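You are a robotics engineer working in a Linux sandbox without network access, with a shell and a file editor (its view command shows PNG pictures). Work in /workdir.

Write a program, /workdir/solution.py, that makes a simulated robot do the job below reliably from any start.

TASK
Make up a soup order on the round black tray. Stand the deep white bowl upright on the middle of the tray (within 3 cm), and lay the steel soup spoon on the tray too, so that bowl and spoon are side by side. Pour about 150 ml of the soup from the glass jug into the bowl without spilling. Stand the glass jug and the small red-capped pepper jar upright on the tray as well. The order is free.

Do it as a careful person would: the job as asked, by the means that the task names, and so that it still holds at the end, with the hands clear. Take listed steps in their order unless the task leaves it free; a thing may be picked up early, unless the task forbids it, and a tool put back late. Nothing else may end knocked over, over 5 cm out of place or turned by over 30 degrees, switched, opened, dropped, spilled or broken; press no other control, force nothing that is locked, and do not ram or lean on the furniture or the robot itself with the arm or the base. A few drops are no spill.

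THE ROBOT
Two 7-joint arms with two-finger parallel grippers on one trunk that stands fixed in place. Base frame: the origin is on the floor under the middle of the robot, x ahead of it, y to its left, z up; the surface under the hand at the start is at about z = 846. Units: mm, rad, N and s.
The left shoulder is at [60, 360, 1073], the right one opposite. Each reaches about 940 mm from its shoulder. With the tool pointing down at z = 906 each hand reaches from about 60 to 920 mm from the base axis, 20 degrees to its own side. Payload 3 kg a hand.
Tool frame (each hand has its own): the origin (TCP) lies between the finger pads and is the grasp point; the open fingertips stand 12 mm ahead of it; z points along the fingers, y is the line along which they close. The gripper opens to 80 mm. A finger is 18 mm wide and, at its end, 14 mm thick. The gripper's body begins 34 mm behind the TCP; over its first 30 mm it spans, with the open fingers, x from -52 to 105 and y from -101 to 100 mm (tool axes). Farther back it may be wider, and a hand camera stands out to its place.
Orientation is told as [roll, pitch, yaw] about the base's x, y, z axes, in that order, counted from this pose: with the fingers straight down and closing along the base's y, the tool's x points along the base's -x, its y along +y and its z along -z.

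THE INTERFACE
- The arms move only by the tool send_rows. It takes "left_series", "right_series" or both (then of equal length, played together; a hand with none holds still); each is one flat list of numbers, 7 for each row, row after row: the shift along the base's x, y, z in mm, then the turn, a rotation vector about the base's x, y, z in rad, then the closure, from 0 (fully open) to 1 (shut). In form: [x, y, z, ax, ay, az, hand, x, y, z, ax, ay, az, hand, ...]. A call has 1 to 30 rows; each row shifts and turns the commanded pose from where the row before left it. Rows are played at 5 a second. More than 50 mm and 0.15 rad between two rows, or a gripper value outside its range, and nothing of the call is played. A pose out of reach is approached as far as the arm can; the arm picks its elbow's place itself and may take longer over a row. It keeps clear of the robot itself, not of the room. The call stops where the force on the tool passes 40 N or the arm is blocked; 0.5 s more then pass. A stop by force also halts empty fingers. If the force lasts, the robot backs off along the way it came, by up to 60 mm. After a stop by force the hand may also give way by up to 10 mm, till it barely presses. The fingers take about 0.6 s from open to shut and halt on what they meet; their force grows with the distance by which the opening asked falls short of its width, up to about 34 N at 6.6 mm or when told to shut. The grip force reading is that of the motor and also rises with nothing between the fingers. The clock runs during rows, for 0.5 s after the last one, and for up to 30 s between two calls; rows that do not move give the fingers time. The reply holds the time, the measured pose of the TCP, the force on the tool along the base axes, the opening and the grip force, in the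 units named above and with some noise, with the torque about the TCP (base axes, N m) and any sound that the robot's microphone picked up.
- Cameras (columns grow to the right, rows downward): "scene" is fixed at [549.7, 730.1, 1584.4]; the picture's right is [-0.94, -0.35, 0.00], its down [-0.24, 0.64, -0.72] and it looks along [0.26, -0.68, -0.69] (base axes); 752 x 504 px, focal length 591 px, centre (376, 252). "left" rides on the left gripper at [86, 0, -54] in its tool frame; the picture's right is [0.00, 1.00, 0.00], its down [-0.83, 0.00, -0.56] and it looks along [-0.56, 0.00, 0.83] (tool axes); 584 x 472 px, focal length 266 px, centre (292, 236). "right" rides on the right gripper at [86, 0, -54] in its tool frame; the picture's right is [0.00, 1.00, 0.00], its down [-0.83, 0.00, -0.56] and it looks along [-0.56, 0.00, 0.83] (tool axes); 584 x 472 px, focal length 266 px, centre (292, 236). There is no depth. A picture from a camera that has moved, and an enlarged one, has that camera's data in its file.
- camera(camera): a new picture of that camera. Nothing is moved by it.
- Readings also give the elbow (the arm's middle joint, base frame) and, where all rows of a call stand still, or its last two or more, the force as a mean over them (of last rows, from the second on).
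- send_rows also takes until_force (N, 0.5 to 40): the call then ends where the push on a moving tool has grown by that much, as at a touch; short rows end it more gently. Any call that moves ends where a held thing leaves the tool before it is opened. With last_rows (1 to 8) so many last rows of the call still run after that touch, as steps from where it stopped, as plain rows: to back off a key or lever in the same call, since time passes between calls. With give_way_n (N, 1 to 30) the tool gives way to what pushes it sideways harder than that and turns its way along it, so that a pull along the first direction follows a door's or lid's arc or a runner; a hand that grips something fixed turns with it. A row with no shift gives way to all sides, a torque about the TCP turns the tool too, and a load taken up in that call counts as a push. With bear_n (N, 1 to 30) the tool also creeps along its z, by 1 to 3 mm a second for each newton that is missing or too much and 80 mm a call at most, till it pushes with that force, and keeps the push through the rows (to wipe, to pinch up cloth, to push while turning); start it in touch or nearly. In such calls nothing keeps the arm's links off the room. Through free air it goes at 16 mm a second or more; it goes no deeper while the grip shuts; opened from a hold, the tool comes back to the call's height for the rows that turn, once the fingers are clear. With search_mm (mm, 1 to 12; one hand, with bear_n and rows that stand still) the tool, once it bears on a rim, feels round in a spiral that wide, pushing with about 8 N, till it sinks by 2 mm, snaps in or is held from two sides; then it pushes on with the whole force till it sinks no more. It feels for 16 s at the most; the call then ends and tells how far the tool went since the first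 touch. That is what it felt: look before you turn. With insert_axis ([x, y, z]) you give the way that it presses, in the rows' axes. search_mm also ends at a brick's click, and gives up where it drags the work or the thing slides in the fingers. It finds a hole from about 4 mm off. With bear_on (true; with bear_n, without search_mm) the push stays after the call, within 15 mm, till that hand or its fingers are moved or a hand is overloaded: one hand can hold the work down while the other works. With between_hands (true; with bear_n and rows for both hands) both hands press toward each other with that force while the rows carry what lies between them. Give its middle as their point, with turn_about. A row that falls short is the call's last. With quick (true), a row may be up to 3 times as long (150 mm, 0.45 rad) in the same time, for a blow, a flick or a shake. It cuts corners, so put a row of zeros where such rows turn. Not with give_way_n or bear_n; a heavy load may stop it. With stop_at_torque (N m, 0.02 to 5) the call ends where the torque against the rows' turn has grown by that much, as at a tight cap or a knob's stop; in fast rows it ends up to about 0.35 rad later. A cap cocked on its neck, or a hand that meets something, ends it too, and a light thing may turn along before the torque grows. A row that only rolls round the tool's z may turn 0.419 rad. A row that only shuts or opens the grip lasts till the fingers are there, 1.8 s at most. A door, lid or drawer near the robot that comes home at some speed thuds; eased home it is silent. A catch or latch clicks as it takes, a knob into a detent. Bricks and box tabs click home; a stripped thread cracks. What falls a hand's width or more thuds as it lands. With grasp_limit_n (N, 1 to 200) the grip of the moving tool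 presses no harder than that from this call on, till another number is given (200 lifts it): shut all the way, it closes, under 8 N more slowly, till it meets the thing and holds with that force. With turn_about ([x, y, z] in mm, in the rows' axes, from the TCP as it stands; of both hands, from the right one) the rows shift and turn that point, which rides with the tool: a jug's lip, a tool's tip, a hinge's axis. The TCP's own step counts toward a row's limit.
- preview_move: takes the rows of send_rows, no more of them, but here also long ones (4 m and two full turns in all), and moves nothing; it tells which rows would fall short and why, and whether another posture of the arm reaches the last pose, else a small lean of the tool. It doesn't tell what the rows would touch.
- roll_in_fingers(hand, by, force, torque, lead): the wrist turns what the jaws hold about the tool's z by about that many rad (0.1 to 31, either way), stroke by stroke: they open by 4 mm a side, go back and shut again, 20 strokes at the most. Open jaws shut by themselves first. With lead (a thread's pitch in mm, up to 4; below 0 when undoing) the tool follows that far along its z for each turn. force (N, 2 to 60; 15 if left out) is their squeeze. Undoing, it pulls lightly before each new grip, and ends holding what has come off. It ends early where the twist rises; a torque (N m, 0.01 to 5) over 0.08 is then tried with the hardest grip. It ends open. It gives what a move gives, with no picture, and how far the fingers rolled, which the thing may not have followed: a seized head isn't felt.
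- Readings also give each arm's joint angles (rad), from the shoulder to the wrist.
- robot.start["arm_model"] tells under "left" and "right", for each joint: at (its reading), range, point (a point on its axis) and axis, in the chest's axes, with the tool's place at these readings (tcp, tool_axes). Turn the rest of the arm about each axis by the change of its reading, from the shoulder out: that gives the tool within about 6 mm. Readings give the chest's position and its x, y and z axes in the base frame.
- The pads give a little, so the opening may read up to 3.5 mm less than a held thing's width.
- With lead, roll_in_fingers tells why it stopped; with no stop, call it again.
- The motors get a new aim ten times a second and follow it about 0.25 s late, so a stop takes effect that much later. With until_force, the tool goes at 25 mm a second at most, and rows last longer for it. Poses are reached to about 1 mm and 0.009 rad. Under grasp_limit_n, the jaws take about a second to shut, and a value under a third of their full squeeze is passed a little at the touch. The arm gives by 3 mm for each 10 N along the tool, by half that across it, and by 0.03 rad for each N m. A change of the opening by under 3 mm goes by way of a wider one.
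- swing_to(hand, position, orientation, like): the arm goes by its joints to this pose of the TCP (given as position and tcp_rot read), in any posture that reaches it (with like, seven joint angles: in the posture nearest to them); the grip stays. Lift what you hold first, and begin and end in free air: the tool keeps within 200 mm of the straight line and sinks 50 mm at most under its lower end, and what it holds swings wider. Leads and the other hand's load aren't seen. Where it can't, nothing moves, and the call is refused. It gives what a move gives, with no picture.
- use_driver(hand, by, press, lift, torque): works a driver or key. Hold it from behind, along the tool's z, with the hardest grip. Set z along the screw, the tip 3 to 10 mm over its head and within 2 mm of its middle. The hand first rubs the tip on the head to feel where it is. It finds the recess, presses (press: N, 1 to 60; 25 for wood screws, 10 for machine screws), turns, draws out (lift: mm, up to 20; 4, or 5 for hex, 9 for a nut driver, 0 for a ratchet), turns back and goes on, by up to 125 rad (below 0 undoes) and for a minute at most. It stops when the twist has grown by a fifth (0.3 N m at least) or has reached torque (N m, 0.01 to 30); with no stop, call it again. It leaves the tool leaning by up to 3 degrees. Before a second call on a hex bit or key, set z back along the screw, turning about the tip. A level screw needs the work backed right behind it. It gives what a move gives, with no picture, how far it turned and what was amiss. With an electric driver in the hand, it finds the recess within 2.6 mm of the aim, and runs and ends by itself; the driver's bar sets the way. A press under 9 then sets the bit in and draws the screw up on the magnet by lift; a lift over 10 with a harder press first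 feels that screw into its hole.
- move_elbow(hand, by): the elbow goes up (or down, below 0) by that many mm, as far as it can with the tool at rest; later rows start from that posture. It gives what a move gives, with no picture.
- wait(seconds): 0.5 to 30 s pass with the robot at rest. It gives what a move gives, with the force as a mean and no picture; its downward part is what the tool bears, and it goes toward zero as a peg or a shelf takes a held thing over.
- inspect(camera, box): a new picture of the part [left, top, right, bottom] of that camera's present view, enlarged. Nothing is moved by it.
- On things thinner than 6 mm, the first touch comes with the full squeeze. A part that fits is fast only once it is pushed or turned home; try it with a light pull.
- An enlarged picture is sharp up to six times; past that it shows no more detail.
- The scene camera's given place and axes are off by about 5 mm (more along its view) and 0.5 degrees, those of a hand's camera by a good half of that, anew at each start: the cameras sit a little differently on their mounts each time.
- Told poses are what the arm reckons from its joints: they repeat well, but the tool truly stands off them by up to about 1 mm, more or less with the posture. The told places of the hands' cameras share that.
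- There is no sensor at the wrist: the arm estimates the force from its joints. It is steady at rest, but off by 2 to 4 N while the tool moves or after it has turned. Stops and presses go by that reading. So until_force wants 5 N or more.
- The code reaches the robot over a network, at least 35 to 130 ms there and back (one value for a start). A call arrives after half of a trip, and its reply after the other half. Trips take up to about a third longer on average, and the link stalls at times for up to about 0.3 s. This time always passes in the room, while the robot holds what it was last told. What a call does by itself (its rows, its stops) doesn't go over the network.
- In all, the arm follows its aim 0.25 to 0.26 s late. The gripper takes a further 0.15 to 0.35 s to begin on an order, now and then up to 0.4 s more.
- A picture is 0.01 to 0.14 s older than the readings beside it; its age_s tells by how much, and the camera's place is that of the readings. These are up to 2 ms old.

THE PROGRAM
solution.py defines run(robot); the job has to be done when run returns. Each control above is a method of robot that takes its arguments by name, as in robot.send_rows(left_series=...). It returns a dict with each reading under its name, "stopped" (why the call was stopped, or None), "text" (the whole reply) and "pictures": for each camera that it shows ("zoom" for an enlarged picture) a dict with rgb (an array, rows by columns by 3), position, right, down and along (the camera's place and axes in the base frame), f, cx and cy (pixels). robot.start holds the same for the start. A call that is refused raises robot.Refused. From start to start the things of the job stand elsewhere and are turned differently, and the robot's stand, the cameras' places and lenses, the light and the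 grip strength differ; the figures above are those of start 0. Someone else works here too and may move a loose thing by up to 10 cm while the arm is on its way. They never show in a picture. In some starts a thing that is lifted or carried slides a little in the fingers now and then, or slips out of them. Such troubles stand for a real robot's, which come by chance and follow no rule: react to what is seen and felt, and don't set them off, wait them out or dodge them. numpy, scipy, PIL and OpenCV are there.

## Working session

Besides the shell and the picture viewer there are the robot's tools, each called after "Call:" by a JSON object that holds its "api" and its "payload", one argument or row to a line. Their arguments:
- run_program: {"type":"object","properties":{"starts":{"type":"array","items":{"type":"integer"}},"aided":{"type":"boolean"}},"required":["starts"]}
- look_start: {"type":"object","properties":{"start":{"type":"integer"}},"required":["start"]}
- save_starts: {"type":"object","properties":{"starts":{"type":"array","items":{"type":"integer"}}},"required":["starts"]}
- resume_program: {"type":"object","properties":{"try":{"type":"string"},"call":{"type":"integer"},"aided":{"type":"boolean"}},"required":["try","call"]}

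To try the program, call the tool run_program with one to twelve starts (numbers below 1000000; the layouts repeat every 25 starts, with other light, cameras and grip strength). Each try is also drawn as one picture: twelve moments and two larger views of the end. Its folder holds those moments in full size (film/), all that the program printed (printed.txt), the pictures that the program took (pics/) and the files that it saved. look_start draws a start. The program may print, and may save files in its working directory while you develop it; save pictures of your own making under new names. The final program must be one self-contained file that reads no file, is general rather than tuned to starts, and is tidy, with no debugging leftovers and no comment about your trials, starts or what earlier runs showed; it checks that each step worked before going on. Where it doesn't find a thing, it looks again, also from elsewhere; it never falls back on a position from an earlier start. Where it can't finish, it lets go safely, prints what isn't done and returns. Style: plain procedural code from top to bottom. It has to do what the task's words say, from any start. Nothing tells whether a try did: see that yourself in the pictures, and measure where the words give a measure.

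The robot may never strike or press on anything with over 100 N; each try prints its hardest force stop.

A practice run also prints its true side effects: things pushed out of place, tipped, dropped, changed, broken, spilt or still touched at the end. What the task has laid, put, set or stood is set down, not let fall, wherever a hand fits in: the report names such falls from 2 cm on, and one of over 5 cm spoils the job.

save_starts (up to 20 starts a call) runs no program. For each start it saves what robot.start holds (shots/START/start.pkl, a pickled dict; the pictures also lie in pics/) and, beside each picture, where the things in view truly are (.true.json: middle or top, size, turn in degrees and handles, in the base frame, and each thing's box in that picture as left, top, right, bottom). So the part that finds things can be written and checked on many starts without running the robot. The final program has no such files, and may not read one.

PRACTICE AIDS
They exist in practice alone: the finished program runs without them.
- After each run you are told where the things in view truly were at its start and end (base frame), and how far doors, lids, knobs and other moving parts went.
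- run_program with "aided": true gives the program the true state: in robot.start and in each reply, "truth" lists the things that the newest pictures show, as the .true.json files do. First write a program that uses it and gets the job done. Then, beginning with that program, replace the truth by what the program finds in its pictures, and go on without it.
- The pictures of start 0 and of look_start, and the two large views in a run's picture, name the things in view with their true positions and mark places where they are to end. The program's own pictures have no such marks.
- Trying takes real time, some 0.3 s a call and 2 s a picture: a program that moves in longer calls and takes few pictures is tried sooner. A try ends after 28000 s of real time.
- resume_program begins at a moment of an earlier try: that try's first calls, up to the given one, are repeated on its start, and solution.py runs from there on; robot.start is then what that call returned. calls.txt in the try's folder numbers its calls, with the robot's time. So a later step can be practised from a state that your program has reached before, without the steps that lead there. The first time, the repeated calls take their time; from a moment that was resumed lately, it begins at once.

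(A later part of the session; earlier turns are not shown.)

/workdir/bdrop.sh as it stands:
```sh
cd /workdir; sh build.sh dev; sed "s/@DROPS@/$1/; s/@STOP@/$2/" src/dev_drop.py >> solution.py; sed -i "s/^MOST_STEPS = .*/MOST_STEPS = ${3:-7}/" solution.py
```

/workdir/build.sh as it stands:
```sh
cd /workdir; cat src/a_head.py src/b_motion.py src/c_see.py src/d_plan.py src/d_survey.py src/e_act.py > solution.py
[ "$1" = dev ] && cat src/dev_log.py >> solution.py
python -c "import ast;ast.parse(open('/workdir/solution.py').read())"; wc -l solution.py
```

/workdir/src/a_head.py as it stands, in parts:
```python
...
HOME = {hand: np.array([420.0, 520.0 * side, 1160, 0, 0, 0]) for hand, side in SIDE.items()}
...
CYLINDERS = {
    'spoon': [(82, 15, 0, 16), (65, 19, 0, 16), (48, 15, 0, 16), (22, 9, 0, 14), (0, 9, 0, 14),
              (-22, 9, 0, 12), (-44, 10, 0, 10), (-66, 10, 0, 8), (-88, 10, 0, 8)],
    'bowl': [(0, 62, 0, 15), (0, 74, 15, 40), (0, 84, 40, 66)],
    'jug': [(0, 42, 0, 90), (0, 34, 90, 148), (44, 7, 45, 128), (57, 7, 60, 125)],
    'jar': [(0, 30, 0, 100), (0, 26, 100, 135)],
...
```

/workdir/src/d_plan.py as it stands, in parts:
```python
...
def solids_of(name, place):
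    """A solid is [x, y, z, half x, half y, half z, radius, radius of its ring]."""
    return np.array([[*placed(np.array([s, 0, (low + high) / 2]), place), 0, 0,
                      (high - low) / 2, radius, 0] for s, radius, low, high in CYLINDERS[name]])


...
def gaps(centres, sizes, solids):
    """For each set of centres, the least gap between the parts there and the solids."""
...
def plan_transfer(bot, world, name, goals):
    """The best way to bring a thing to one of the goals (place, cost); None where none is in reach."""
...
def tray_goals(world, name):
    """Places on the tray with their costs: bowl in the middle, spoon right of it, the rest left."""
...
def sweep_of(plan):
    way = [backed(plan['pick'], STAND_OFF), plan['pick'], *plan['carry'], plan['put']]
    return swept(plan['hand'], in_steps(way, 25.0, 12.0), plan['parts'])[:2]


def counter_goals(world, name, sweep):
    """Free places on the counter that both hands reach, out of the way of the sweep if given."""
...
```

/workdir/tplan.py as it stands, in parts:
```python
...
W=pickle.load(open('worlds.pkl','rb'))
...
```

```bash
cd /workdir && cat src/e_act.py src/dev_log.py src/dev_drop.py tpert.py rep.py lg.sh
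```

```text
# ---------------------------------------------------------------- moving things

def line_up(bot, world, hand, name, grasp, stand_off):
    """Corrects the grasp by what the hand sees close by; None where the thing is no longer there."""
    planned = world[name]
    for corrected in range(4):
        view = look(bot, hand)
        seen, quality = fit(name, world[name], [view], world)
        if quality < SURE_CLOSE_BY[name] or length(seen[:2] - planned[:2]) > 15:
            break
        # The more level the view, the less it tells of the distance.
        sight = unit(grasp[:3] - view['eye'])[:2]
        seen[:2] -= sight * (sight @ (seen - planned)[:2])
        in_line = corrected and length(seen[:2] - world[name][:2]) < 3
        grasp, world[name] = moved_with(grasp, world[name], seen), seen
        if in_line:
            return grasp
        move(bot, hand, backed(grasp, stand_off - 8), step=5.0)
    print(f'The {name} is not where it was.')
    return None


def take(bot, hand, name, grasp, stand_off):
    """Goes in along the fingers and grips. Where nothing is held then, it backs out again."""
    move(bot, hand, backed(grasp, stand_off - 12), grasp, step=5.0, until_force=9)
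    if length(bot['aim'][hand][:3] - grasp[:3]) < 4:
        set_fingers(bot, hand, 0.0)
        if holds(bot, hand, name):
            return True
        set_fingers(bot, hand, OPENING[name])
    print(f'The grip on the {name} failed.')
    move(bot, hand, backed(grasp, stand_off), step=12.0)
    return False


def set_down(bot, hand, height):
    """Lowers the load until it bears, which should be with the TCP at about that height."""
    below = bot['aim'][hand].copy()
    below[2] = height - 12
    move(bot, hand, below, step=2.4, until_force=6.5)


def let_go(bot, hand, name, stand_off):
    set_fingers(bot, hand, OPENING[name])
    move(bot, hand, backed(bot['aim'][hand], stand_off), step=10.0)


def transfer(bot, world, plan):
    """Carries out a planned transfer, and tells whether the thing arrived in the hand."""
    name, hand = plan['name'], plan['hand']
    bot['opening'][hand] = OPENING[name]
    if not move(bot, hand, *plan['approach']):
        return False
    pick = line_up(bot, world, hand, name, plan['pick'], STAND_OFF)
    if pick is None or not take(bot, hand, name, pick, STAND_OFF):
        return False
    arrived = (move(bot, hand, shifted(pick, [0, 0, 3]), plan['carry'][0], step=8.0)
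               and holds(bot, hand, name)
               and move(bot, hand, *plan['carry'][1:], step=15.0, turn=5.0)
               and holds(bot, hand, name))
    if arrived and name == 'bowl':
        # Pinched by its rim, the bowl may have swung aside.
        world['lean'] = np.zeros(3)
        seen, quality = fit(name, moved_with(world[name], pick, bot['aim'][hand]), [look(bot, hand)],
                            world, rise=2)
        if quality > SURE_CLOSE_BY[name]:
            move(bot, hand, shifted(bot['aim'][hand], (plan['goal'] - seen)[:3] * [1, 1, 0]), step=8.0)
    if not arrived:
        print(f'The {name} did not arrive.')
        if holds(bot, hand, name):
            between, _ = route(hand, bot['aim'][hand], plan['carry'][0], plan['parts'], world, name)
            move(bot, hand, *between, plan['carry'][0], step=15.0, turn=5.0)
    if holds(bot, hand, name):
        set_down(bot, hand, (plan['put'] if arrived else pick)[2])
    world[name] = moved_with(world[name], pick, bot['aim'][hand])
    world[name][2] = foot_height(world, world[name][:2])
    let_go(bot, hand, name, STAND_OFF)
    return arrived


def drag(bot, world, plan):
    """Sets the shut fingertips in the spoon's head and draws it along."""
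    hand = plan['hand']
    if not move(bot, hand, *plan['approach']):
        return False
    touch = line_up(bot, world, hand, 'spoon', plan['pick'], STAND_OFF)
    if touch is None:
        return False
    set_fingers(bot, hand, 0.0)
    move(bot, hand, backed(touch, 25), step=5.0)
    set_down(bot, hand, touch[2])
    drawn = move(bot, hand, bot['aim'][hand] + plan['put'] - plan['pick'], step=5.0, bear_n=5)
    move(bot, hand, backed(bot['aim'][hand], STAND_OFF), step=10.0)
    set_fingers(bot, hand, FULL_OPEN)
    return drawn


# ---------------------------------------------------------------- pouring

def soup_volume(level):
    return np.interp(level, SLICES + 0.25, VOLUMES)


def tilt_that_keeps(volume):
    """The tilt at which so many ml stay in the jug; the soup stands a little over the lip."""
    tilts = np.arange(89.5, 30, -0.5)[:, None]
    chord = np.clip((BORE[-1] - (JUG_HEIGHT - SLICES) / np.tan(np.radians(tilts))) / BORE, -1, 1)
    kept = np.sum(BORE ** 2 * (np.arccos(chord) - chord * np.sqrt(1 - chord ** 2)), 1) * 0.5 / 1000
    return np.interp(volume, kept, tilts[:, 0]) + 2.5


def side_grasp(jug, towards):
    return np.r_[jug[:2] - 2 * heading(towards), jug[2] + NECK, 90, 90, towards - 90]


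def over_bowl(bowl, grasp, tilt):
    """The side grasp, rolled by tilt, with the jug's lip just short of the bowl's middle."""
    lip = heading(tilt) @ [LIP_RADIUS, JUG_HEIGHT - NECK]
    return np.r_[bowl[:2] - (20 + lip) * heading(grasp[5]) - 2 * heading(grasp[5] + 90),
                 bowl[2] + POUR_HEIGHT, grasp[3:] + [0, tilt, 0]]


def pouring_way(world, grasp, tilt):
    """From the grasp to that tilt; the jug is held higher while its foot passes the bowl's rim."""
    return [shifted(grasp, [0, 0, POUR_HEIGHT - NECK + 10]),
            *(shifted(over_bowl(world['bowl'], grasp, t), [0, 0, higher])
              for t, higher in ((20, 14), (40, 8), (tilt, 0)))]


def pouring_grasps(world, tilt):
    """The side grasps that leave room to bring the jug over the bowl and tip it, the best first."""
    jug, found = world['jug'], []
    solids = np.vstack([fixed_solids(world), loose_solids(world, 'jug')])
    for off in range(-12, 25, 6):
        towards = pouring_bearing(jug) + off
        grasp = side_grasp(jug, towards)
        centres = (placed(JUG_BALLS, jug) - grasp[:3]) @ tool_axes(grasp)
        parts = np.vstack([hand_parts(FULL_OPEN), np.c_[centres, JUG_BALLS[:, 3:] * [1, 0, 0]]])
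        way = in_steps([grasp, *pouring_way(world, grasp, tilt)], 15.0, 8.0)
        room = gaps(*swept('right', way, parts)[:2], solids).min()
        askew = abs(wrapped(jug[3] - towards))
        if room > 0 and askew < 40:
            found.append((grasp, abs(off) + askew ** 2 / 20 + 4 * max(0, 12 - room)))
    return [grasp for grasp, _ in sorted(found, key=lambda option: option[1])]


def tip_and_return(bot, world, grasp, tilt):
    """Tips the held jug over the bowl and stands it back. True where it reached the tilt."""
    way = pouring_way(world, grasp, tilt_that_keeps(soup_volume(world['level'])) - 6)
    tipped = (move(bot, 'right', *way, step=12.0, turn=3.0) and holds(bot, 'right', 'jug')
              and move(bot, 'right', over_bowl(world['bowl'], grasp, tilt), turn=0.35))
    if tipped:
        call(bot, 'wait', seconds=4)
    if holds(bot, 'right', 'jug'):
        back = [pose for pose in way[::-1] if pose[4] <= bot['aim']['right'][4]]
        move(bot, 'right', *back, shifted(grasp, [0, 0, 25]), step=12.0, turn=3.0)
    if holds(bot, 'right', 'jug'):
        set_down(bot, 'right', grasp[2])
    let_go(bot, 'right', 'jug', SIDE_STAND_OFF)
    return tipped


def pour(bot, world, tilt):
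    """Takes the jug by its neck from the side and pours. True where it reached the tilt."""
    tipped = False
    for grasp in pouring_grasps(world, tilt)[:3]:
        ready = backed(grasp, SIDE_STAND_OFF)
        high = shifted(ready, [0, 0, 150])
        if (swing(bot, 'right', high, POUR_JOINTS)
                and in_reach(bot, 'right', [ready, grasp, *pouring_way(world, grasp, tilt)])):
            if move(bot, 'right', ready, step=25.0):
                grasp = line_up(bot, world, 'right', 'jug', grasp, SIDE_STAND_OFF)
                tipped = (grasp is not None and take(bot, 'right', 'jug', grasp, SIDE_STAND_OFF)
                          and tip_and_return(bot, world, grasp, tilt))
            move(bot, 'right', high, step=25.0)
            break
    swing(bot, 'right', HOME['right'], HOME_JOINTS)
    return tipped


# ---------------------------------------------------------------- the job

def misplaced(world):
    """The things that are seen but not yet where they belong on the tray."""
    wanted = []
    for name in [name for name in CYLINDERS if name in world]:
        here = solids_of(name, world[name])[:, :2]
        off = min(length(here - solids_of(name, goal)[:, :2]).max() for goal, _ in tray_goals(world, name))
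        if off > LEEWAY[name]:
            wanted.append(name)
    return wanted


def make_up_order(bot, world):
    """Takes one step after another, each chosen and checked by a new survey."""
    full, tipped, extra_tilt = None, False, 0.0
    survey(bot, world)
    for _ in range(MOST_STEPS):
        if any(name not in world for name in SURE):
            break
        wanted = misplaced(world)
        if wanted:
            plan = next_plan(bot, world, wanted)
            if not plan:
                break
            arrived = transfer(bot, world, plan) if plan['carry'] else drag(bot, world, plan)
            bot['failed_grips'] = [] if arrived else bot['failed_grips'] + [plan['pick']]
            go_home(bot, world, plan['hand'])
            del world[plan['name']]
        else:
            if not read_level(bot, world):
                break
            left = soup_volume(world['level'])
            full = full or left
            world['poured'] = full - left
            if world['poured'] > PORTION_ML - 14:
                break
            tilt = tilt_that_keeps(full - PORTION_ML)
            if tipped:
                extra_tilt += min(0.7 * (tilt - tilt_that_keeps(left)), 1.5)
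            tipped = pour(bot, world, tilt + extra_tilt)
            if tipped:
                world['level'] = np.interp(full - PORTION_ML, VOLUMES, SLICES)
        survey(bot, world)


def run(robot):
    start = robot.start
    bot = {'robot': robot, 'now': dict(start), 'failed_grips': [], 'clearing_for': None,
           'opening': dict.fromkeys(SIDE, FULL_OPEN), 'camera_error': dict.fromkeys(SIDE, np.zeros(3)),
           'aim': {hand: np.r_[start[hand + '_position'], np.degrees(start[hand + '_tcp_rot'])]
                   for hand in SIDE}}
    for hand in SIDE:
        bot['camera_error'][hand] = camera_error(make_view(bot, hand, start['pictures'][hand]))
    world = {'level': 0.44 * JUG_HEIGHT, 'lean': np.zeros(3), 'poured': 0.0}
    find_things(world, [make_view(bot, hand, start['pictures'][hand]) for hand in SIDE], ['tray'])
    try:
        make_up_order(bot, world)
    except robot.Refused as refusal:
        print('The robot refused a move:', refusal)
        for hand in [hand for hand in SIDE if bot['opening'][hand] == 0]:
            set_down(bot, hand, COUNTER_Z + 20)
            let_go(bot, hand, 'jug', STAND_OFF)

    undone = [f'the {name} was not found' for name in SURE if name not in world]
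    undone += [f'the {name} is not in its place on the tray' for name in misplaced(world)]
    if abs(world['poured'] - PORTION_ML) > 25:
        undone.append('the portion is not right')
    print(f"Poured: {world['poured']:.0f} ml.")
    print('Not done: ' + '; '.join(undone) + '.' if undone else 'The order is made up.')


# ---- dev
import pickle, time
np.set_printoptions(precision=1, suppress=True, linewidth=200)
NAMES = {'round serving tray': 'tray', 'deep bowl': 'bowl', 'soup spoon': 'spoon', 'small glass jug': 'jug', 'spice jar': 'jar'}
TR = {}; OUT = {}; LOG = open('log.txt', 'w')
def log(*a): print(*a, file=LOG, flush=True)
def tplace(k):
    t = TR[k]; p = np.array([*t['centre'][:2], t['foot_top_z'][0], t['yaw'] if k in ('spoon', 'jug') else 0.])
    if k == 'jug': p[:2] -= 11 * heading(p[3])
    return p
def err(k, p):
    if k not in TR: return ''
    d = p - tplace(k); d[3] = wrapped(d[3]); return f'err{d}'
def feed(r):
    s = ''
    for t in r.get('truth') or []:
        k = NAMES.get(t['name'])
        if k:
            if k in TR and (length(np.subtract(t['centre'], TR[k]['centre'])) > 1.5 or abs(t['tilt'] - TR[k]['tilt']) > 1): s += f" {k}{t['centre']} y{t['yaw']} t{t['tilt']} f{t['foot_top_z'][0]}"
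            TR[k] = t
    return s
_call = call
def call(bot, control, **a):
    r = _call(bot, control, **a); n = bot['now']
    hs = [h for h in SIDE if h + '_series' in a or a.get('hand') == h]
    log(n['t'], control, *[f"{h[0]} {n[h+'_position']} aim{bot['aim'][h][3:]} w{n[h+'_gripper_width']} F{n[h+'_force']} M{n[h+'_moment']} q{np.round(n[h+'_joint angles'],1)}" for h in hs], (r['stopped'] or '')[:110], [l for l in r['text'].split('\n') if 'sound' in l or 'heard' in l], feed(r))
    return r
def wrap(fn, show):
    inner = globals()[fn]
    def outer(*a, **k):
        r = inner(*a, **k); s = show(r, *a, **k)
        if s: log('#', fn, s)
        return r
    globals()[fn] = outer
import sys
for f_ in ('find_round', 'find_bowl', 'find_spoon'): wrap(f_, lambda r, name, *a: f'{name} {r[0]} q{r[1]:.2f} {err(name, r[0])}')
wrap('fit', lambda r, name, place, *a, **k: sys._getframe(2).f_code.co_name in ('line_up', 'transfer', 'find_handle') and f'{sys._getframe(2).f_code.co_name} {name} {r[0]} d{r[0] - place} q{r[1]:.2f} {err(name, r[0])}')
wrap('find_handle', lambda r, bot, w: f'{r} {w["jug"]} {err("jug", w["jug"])}')
wrap('surface_level', lambda r, *a: f'{r[0]} {soup_volume(r[0]):.0f}ml q{r[1]:.2f}')
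wrap('next_plan', lambda r, bot, w, wanted: f'{wanted} ' + (f"{r['name']} {r['hand']} c{r['cost']:.0f} {r['pick']} {r['goal']} {'' if r['carry'] else 'DRAG'}" if r else 'None'))
wrap('travel', lambda r, bot, w, h, p: not r and f'FAILED {h} {p}')
wrap('in_reach', lambda r, bot, h, c: not r and f'FAILED {h} {np.array(c).astype(int).tolist()}')
wrap('swing', lambda r, bot, h, p, j: not r and f'FAILED {h} {p}')
wrap('pour', lambda r, bot, w, t: f'{r} tilt {t:.1f}')
wrap('camera_error', lambda r, v: f'{r}')

# ---- dev: drop things over the rim
import os
RG = np.random.default_rng(int.from_bytes(os.urandom(4), 'little'))
DROPS = @DROPS@; STOP_AFTER = @STOP@
CUR = {}
_transfer = transfer
class Done(Exception): pass
def transfer(bot, world, plan):
    CUR.update(plan=plan, world=world)
    ok = _transfer(bot, world, plan)
    if ok and plan['name'] == STOP_AFTER and plan['goal'][2] > 851: raise Done
    return ok
_move = move
def move(bot, hand, *poses, **k):
    p = CUR.get('plan')
    if p and k.get('step') == 15.0 and DROPS.get(p['name']) and p['goal'][2] > 851:
        name, w = p['name'], CUR['world']; r = RG.uniform(*DROPS[name][0])
        way = in_steps([bot['aim'][hand], *poses], 3, 2)
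        d = np.array([length(moved_with(w[name], p['pick'], q)[:2] - w['tray'][:2]) for q in way])
        if d[0] > r:
            DROPS[name].pop(0); n = np.argmax(d < r)
            _move(bot, hand, *way[n % 5:n + 1:5], **k); set_fingers(bot, hand, OPENING[name]); call(bot, 'wait', seconds=1.5); call(bot, 'camera', camera=hand)
            print('DROP', name, round(r), name in TR and ((tplace(name) - tplace('tray')).astype(int).tolist(), TR[name]['tilt']))
            return False
    return _move(bot, hand, *poses, **k)
_make_view = make_view
def make_view(bot, hand, picture):
    OUT['%03d%s' % (len(OUT), sys._getframe(2).f_code.co_name)] = dict(picture, truth={k: dict(t) for k, t in TR.items()}, hand=hand, tcp=bot['now'][hand + '_position'], rot=bot['now'][hand + '_tcp_rot'], width=bot['now'][hand + '_gripper_width'], err=dict(bot['camera_error']))
    return _make_view(bot, hand, picture)
_run = run
def run(robot):
    try: _run(robot)
    except Done: pass
    finally: pickle.dump(OUT, open('out.pkl', 'wb'))
from tplan import *
rg=np.random.default_rng(int(sys.argv[1])); N=int(sys.argv[2]); only=list(map(int,sys.argv[3:])); bad=0
for k in range(N):
    i=rg.integers(25); w={a:b.copy() for a,b in W[i].items()}
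    n=rg.choice(['spoon','spoon','spoon','bowl','jug','jar'])
    for _ in range(200):
        p=w[n]+[*(rg.uniform(45,100)*heading(rg.uniform(0,360))),0,rg.uniform(-15,15)*(n in('spoon','jug'))]; own=solids_of(n,p)
        if gaps(own[None,:,:3],own[:,[7,6,5]],np.vstack([fixed_solids(w),loose_solids(w,n)]))[0]>2 and p[0]>w['press'][0]+COUNTER_FRONT+20 and length(p[:2]-w['tray'][:2])>200: w[n]=p; break
    if only and k not in only: continue
    d=(w[n]-w['tray'])[[0,1,3]]; t=time.time(); s=sim(w,bool(only))
    if 'UNDONE' in s or 'POUR []' in s or s.count('|')>5 or 'DRAG' in s: import re; print(k,i,n,d,'%.0fs'%(time.time()-t),re.sub(r' \[[^]]*\]>-?\d+','',s)[:230],flush=True)
import sys,glob,re,numpy as np
for d in sorted(glob.glob('/workdir/runs/%s_*'%sys.argv[1]),key=lambda d:int(d.split('start')[-1])):
    L=open(d+'/log.txt').read(); q={}
    for m in re.finditer(r'# (find_[rbs]\w+ (\w+)|(xx)|fit line_up (\w+)) .* q(-?[\d.]+)',L):
        k=m[2] or m[3] or 'c'+m[4]; q[k]=min(q.get(k,9),float(m[5]))
    steps=re.findall(r"# next_plan \[.*?\] (\w+) (\w)\w+ c(\d+)",L)
    print(d.split('start')[-1],' '.join(a+b.upper()+c for a,b,c in steps),'|',' '.join('%s%d'%(k,v*100) for k,v in q.items()),'|',re.findall(r'(\d+)ml',L),[x[:40] for x in re.findall(r'# (\w+ FAILED.*)',L)],re.findall(r"\['(.*?(?:sound|heard).*?)'\]",L))
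sed 's/aim\[[^]]*\] //g; s/M\[[^]]*\]//g; s/q\[[^]]*\]//g; s/the force on the tool changed.*now/TOUCH/; s/send_rows//; s/\[\]//; s/stopped in row/STOP/' | grep -v "camera *$" | cut -c1-${1:-230}
```

```bash
cd /workdir && cat tplan.py && sh build.sh && nproc && (python tpert.py 1 100 13 16 20 27 2>&1 | cut -c1-250 | tail -50)
```

```text
import sys,time,data
exec(''.join(open('src/'+f).read() for f in ('a_head.py','b_motion.py','d_plan.py','e_act.py')))
np.set_printoptions(precision=0,suppress=True,linewidth=200)
def in_reach(*a): return True
def world_of(T):
    w={}
    for k,n in dict(tray='round serving tray',bowl='deep bowl',spoon='soup spoon',jug='small glass jug',jar='spice jar').items():
        w[k]=np.array([*T[n]['centre'][:2],850,T[n]['yaw'] if k in('spoon','jug') else 0])
    w['jug'][:2]-=11*heading(w['jug'][3]); w['press']=w['tray']+[166,655,0,0]
    return w
import pickle,os
if not os.path.exists('worlds.pkl'): pickle.dump([world_of(data.tr(data.load(i))) for i in range(25)],open('worlds.pkl','wb'))
W=pickle.load(open('worlds.pkl','rb'))
def sim(w,v=False):
    bot={'aim':dict(HOME),'failed_grips':[],'clearing_for':None}; wanted=['spoon','bowl','jug','jar']; s=''
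    for k in range(13):
        if not wanted: break
        p=next_plan(bot,w,wanted)
        if not p: s+=' STUCK'+str(wanted); break
        w[p['name']]=p['goal']; park=p['goal'][2]<851; w[p['name']][2]=foot_height(w,p['goal'][:2])
        if not park: wanted.remove(p['name'])
        elif p['name'] not in wanted: wanted.append(p['name'])
        s+=' | %s%s %s c%d %s>%d'%('DRAG ' if not p['carry'] else 'PARK ' if park else '',p['name'],p['hand'][0],p['cost'],p['pick'][3:].astype(int).tolist(),p['put'][5])
        if v: print(p['name'],p['goal'],np.array(p['approach']+p['carry']))
    if wanted: s+=' UNDONE'
    else:
        G=pouring_grasps(w,83); s+=' POUR '+str([int(round(g[5]+90-pouring_bearing(w['jug']))) for g in G])
        J=w['jug']; s+=' LV %d'%route('left',HOME['left'],np.array([J[0]-20,J[1]+130,1000,0,-35,-80]),hand_parts(80),w)[1]
    return s
if __name__=='__main__':
  for i in map(int,sys.argv[1:]) if sys.argv[1:] else range(25):
    t=time.time(); s=sim(W[i],len(sys.argv)==2); print(i,'%.0fs'%(time.time()-t),s,flush=True)
1162 solution.py
2
 [ 627.  113. 1015.    0.    0. -100.]
 [ 592.   39. 1015.    0.    0.  -40.]
 [ 550.  -33. 1015.    0.    0.   -4.]
 [ 561. -187. 1015.    0.    0.   49.]]
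13 1 spoon [ 92. 366. -98.] 6s  | jug l c14 STUCK['spoon', 'bowl', 'jar'] UNDONE
jug [ 561. -187.  858.   49.] [[ 488.  386. 1118.    0.    0.  -33.]
 [ 559.  247. 1075.    0.    0.  -67.]
 [ 627.  113. 1033.    0.    0. -100.]
 [ 627.  113. 1015.    0.    0. -100.]
 [ 592.   39. 1015.    0.    0.  -40.]
 [ 550.  -33. 1015.    0.    0.   -4.]
 [ 561. -187. 1015.    0.    0.   49.]]
16 1 spoon [ 91. 328. -94.] 3s  | jug l c14 STUCK['spoon', 'bowl', 'jar'] UNDONE
spoon [ 720. -378.  858.    0.] [[ 503. -312. 1079.    0.   -5.   10.]
 [ 589.  -99.  996.    0.  -10.   19.]
 [ 672.  109.  915.    0.  -15.   29.]
 [ 683.  101.  902.    0.  -15.   29.]
 [ 698.  -57.  902.    0.  -15.   79.]
 [ 713. -220.  902.    0.  -15.  130.]
 [ 728. -378.  902.    0.  -15.  180.]]
bowl [ 728. -261.  858.    0.] [[ 548.  367. 1102.  -12.    0.   35.]
 [ 729.  158. 1026.  -18.    0.   53.]
 [ 829.   48.  945.  -20.    0.   60.]
 [ 830.   40.  942.  -20.    0.   60.]
 [ 775.   24.  942.  -20.    0.   58.]
 [ 684. -195.  942.  -20.    0.   45.]
 [ 678. -211.  942.  -20.    0.   45.]]
jug [ 611. -187.  858.   47.] [[ 495.  438. 1118.    0.   -5.  -29.]
 [ 572.  354. 1074.    0.  -10.  -60.]
 [ 647.  273. 1031.    0.  -15.  -89.]
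 [ 633.  260. 1015.    0.  -15.  -89.]
 [ 610.  131. 1015.    0.  -15.  -94.]
 [ 603. -168. 1015.    0.  -15. -113.]
 [ 611. -187. 1015.    0.  -15. -113.]]
20 17 jar [255. 399.   0.] 3s  | spoon r c21 | bowl l c8 | jug l c24 STUCK['jar'] UNDONE
spoon [ 720. -378.  858.    0.] [[ 503. -312. 1079.    0.   -5.   10.]
 [ 589.  -99.  996.    0.  -10.   19.]
 [ 672.  109.  915.    0.  -15.   29.]
 [ 683.  101.  902.    0.  -15.   29.]
 [ 698.  -57.  902.    0.  -15.   79.]
 [ 713. -220.  902.    0.  -15.  130.]
 [ 728. -378.  902.    0.  -15.  180.]]
jug [ 611. -187.  858.   47.] [[ 495.  438. 1118.    0.   -5.  -29.]
 [ 572.  354. 1074.    0.  -10.  -60.]
 [ 647.  273. 1031.    0.  -15.  -89.]
 [ 633.  260. 1015.    0.  -15.  -89.]
 [ 596.   76. 1015.    0.  -15.  -95.]
 [ 596.   50. 1015.    0.  -15.  -98.]
 [ 611. -187. 1015.    0.  -15. -113.]]
27 17 bowl [262. 275.   0.] 3s  | spoon r c21 | jug l c18 STUCK['bowl', 'jar'] UNDONE
```

Call:
{"api": "look_start", "payload": {
  "start": 1
}}

```text
t: 0.0
left_position: [656.0, 233.9, 1227.0]
left_tcp_rot: [-0.004, -0.002, 0.0]
left_force: [0.0, 0.0, 0.0]
left_moment: [0.0, 0.0, 0.0]
left_gripper_width: 79.9
left_grip_force: 0.1
left_joint angles: [0.131, 0.164, 0.086, 1.459, -0.01, 1.517, 0.216]
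left_elbow: [191.1, 336.1, 1371.0]
right_position: [577.2, -362.0, 1204.3]
right_tcp_rot: [-0.002, 0.002, -0.002]
right_force: [0.0, 0.0, 0.0]
right_moment: [0.0, 0.0, 0.0]
right_gripper_width: 79.9
right_grip_force: 0.0
right_joint angles: [0.005, -0.141, -0.009, 1.888, -0.002, 1.396, -0.002]
right_elbow: [96.9, -360.1, 1398.1]
chest position: [0.1, 0.1, 1072.9]
chest axes: [[1.0, 0.0, 0.0], [0.0, 1.0, 0.0], [0.0, 0.0, 1.0]]
pictures: runs/017_start1/pics/000_scene.png, runs/017_start1/pics/000_right.png, runs/017_start1/pics/000_left.png
```

View /workdir/runs/017_start1/pics/000_scene.png

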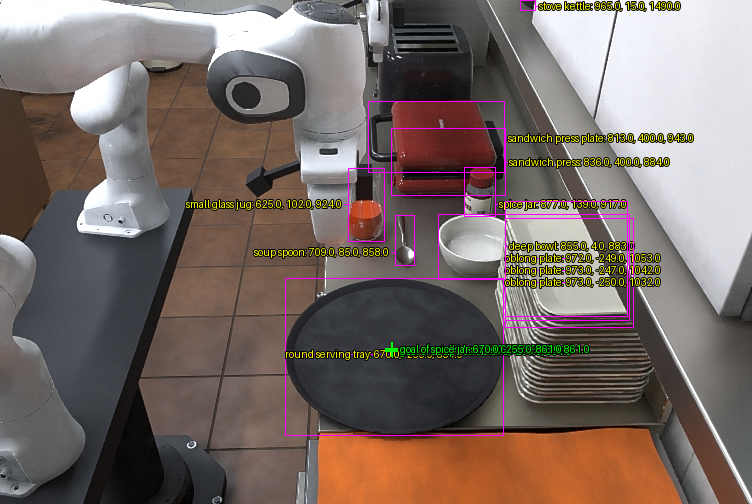

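```bash
cd /workdir && cat > t16.py <<'E'
from tplan import *
for i in range(25):
    w=W[i]; print(i, w['tray'][:2], *[f"{k}{(w[k]-w['tray'])[[0,1,3]]}" for k in ('spoon','bowl','jug','jar')])
w={a:b.copy() for a,b in W[1].items()}
w['spoon']=w['tray']+[92,366,0,-98]
bot={'aim':dict(HOME),'failed_grips':[],'clearing_for':None}
p=plan_transfer(bot,w,'spoon',tray_goals(w,'spoon')); print({k:v for k,v in p.items() if k!='parts'})
for _ in range(3):
    sweep=sweep_of(p)
    print({o:gaps(*sweep,solids_of(o,w[o])).min() for o in CYLINDERS})
    others=[o for o in CYLINDERS if o!=p['name']]
    name=min(others,key=lambda o:gaps(*sweep,solids_of(o,w[o])).min())
    g=counter_goals(w,name,sweep); print(name,len(g))
    p=plan_transfer(bot,w,name,g); print(p and {k:v for k,v in p.items() if k!='parts'})
    if not p: break
E
python t16.py
```

```text
0 [ 670. -155.] spoon[-37. 339.  40.] bowl[185. 259.   0.] jug[ -58.  503. -112.] jar[307. 406.   0.]
1 [ 670. -255.] spoon[ 39. 340. -91.] bowl[185. 259.   0.] jug[ -43.  368. -100.] jar[207. 394.   0.]
2 [ 670. -305.] spoon[-69. 349. -73.] bowl[185. 259.   0.] jug[-77. 553. -55.] jar[ 49. 337.   0.]
3 [ 670. -205.] spoon[-49. 272. 176.] bowl[185. 259.   0.] jug[-82. 517. -87.] jar[150. 429.   0.]
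4 [ 670. -255.] spoon[-23. 271.  27.] bowl[185. 259.   0.] jug[-76. 402. 100.] jar[157. 440.   0.]
5 [ 670. -255.] spoon[ 28. 276.   9.] bowl[268. 325.   0.] jug[-58. 550. -77.] jar[ 82. 428.   0.]
6 [ 670. -205.] spoon[-29. 238.  -6.] bowl[185. 259.   0.] jug[-71. 633. 128.] jar[-39. 329.   0.]
7 [ 670. -255.] spoon[-47. 310.  70.] bowl[185. 259.   0.] jug[-44. 499. -63.] jar[109. 405.   0.]
8 [ 670. -255.] spoon[  17.  383. -110.] bowl[252. 307.   0.] jug[-73. 571. 107.] jar[-99. 373.   0.]
9 [ 670. -255.] spoon[-73. 386. -92.] bowl[185. 259.   0.] jug[-83. 636. 106.] jar[175. 436.   0.]
10 [ 670. -205.] spoon[-20. 290. -90.] bowl[192. 370.   0.] jug[-40. 455. -90.] jar[-50. 545.   0.]
11 [ 670. -255.] spoon[-20. 290. -90.] bowl[185. 259.   0.] jug[-90. 500. -84.] jar[268. 424.   0.]
12 [ 670. -255.] spoon[ -5. 315.  35.] bowl[185. 259.   0.] jug[-69. 600. -90.] jar[-97. 475.   0.]
13 [ 670. -155.] spoon[ -47.  282. -150.] bowl[185. 259.   0.] jug[-76. 465.  67.] jar[269. 427.   0.]
14 [ 670. -205.] spoon[-41. 309. -42.] bowl[185. 259.   0.] jug[ -67.  648. -156.] jar[242. 440.   0.]
15 [ 670. -205.] spoon[  66.  294. -137.] bowl[292. 314.   0.] jug[-69. 467. 104.] jar[ 76. 422.   0.]
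16 [ 670. -255.] spoon[-76. 354. -91.] bowl[185. 259.   0.] jug[-83. 530. -13.] jar[139. 435.   0.]
17 [ 720. -255.] spoon[ -30.  374. -151.] bowl[185. 259.   0.] jug[-73. 515.  71.] jar[199. 403.   0.]
18 [670. -55.] spoon[-72. 319. -45.] bowl[185. 259.   0.] jug[-55. 493. -98.] jar[272. 421.   0.]
19 [ 720. -205.] spoon[-51. 312. -15.] bowl[189. 298.   0.] jug[-35. 516.  99.] jar[195. 448.   0.]
20 [ 670. -255.] spoon[-20. 290. -90.] bowl[185. 259.   0.] jug[-40. 455. -90.] jar[142. 446.   0.]
21 [ 620. -505.] spoon[-36. 277. 172.] bowl[185. 259.   0.] jug[ -70.  467. -108.] jar[336. 343.   0.]
22 [ 620. -505.] spoon[-31. 352.   3.] bowl[186. 364.   0.] jug[-84. 527.  97.] jar[331. 358.   0.]
23 [ 670. -305.] spoon[-62. 331. -58.] bowl[185. 259.   0.] jug[-64. 529. -64.] jar[254. 409.   0.]
24 [ 670. -255.] spoon[ -42.  307. -178.] bowl[185. 259.   0.] jug[-87. 569. -94.] jar[-91. 447.   0.]
{'name': 'spoon', 'hand': 'right', 'pick': array([759.,  91., 871.,  -8.,  28., -98.]), 'put': array([ 657., -379.,  879.,   -8.,   28.,  -15.]), 'goal': array([ 638., -374.,  858.,  -15.]), 'cost': np.float64(1179.6411998829444), 'carry': [array([745.,  77., 907.,  -8.,  28., -98.]), array([674., -33., 907.,  -8.,  28., -98.]), array([ 662., -140.,  907.,   -8.,   28.,  -95.]), array([ 657., -379.,  907.,   -8.,   28.,  -15.])], 'approach': [array([ 607., -397.,  921.,   -1.,    4.,  -13.]), array([636.,  11., 979.,  -7.,  26., -92.]), array([763.,  67., 915.,  -8.,  28., -98.])]}
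{'spoon': np.float64(-16.0), 'bowl': np.float64(-27.7933349609375), 'jug': np.float64(3.297018051147461), 'jar': np.float64(36.545745849609375)}
bowl 0
None
```

```bash
cd /workdir && sh bdrop.sh "{'spoon': [(160, 215)]}" "'spoon'" 5
```

```text
1209 solution.py
```

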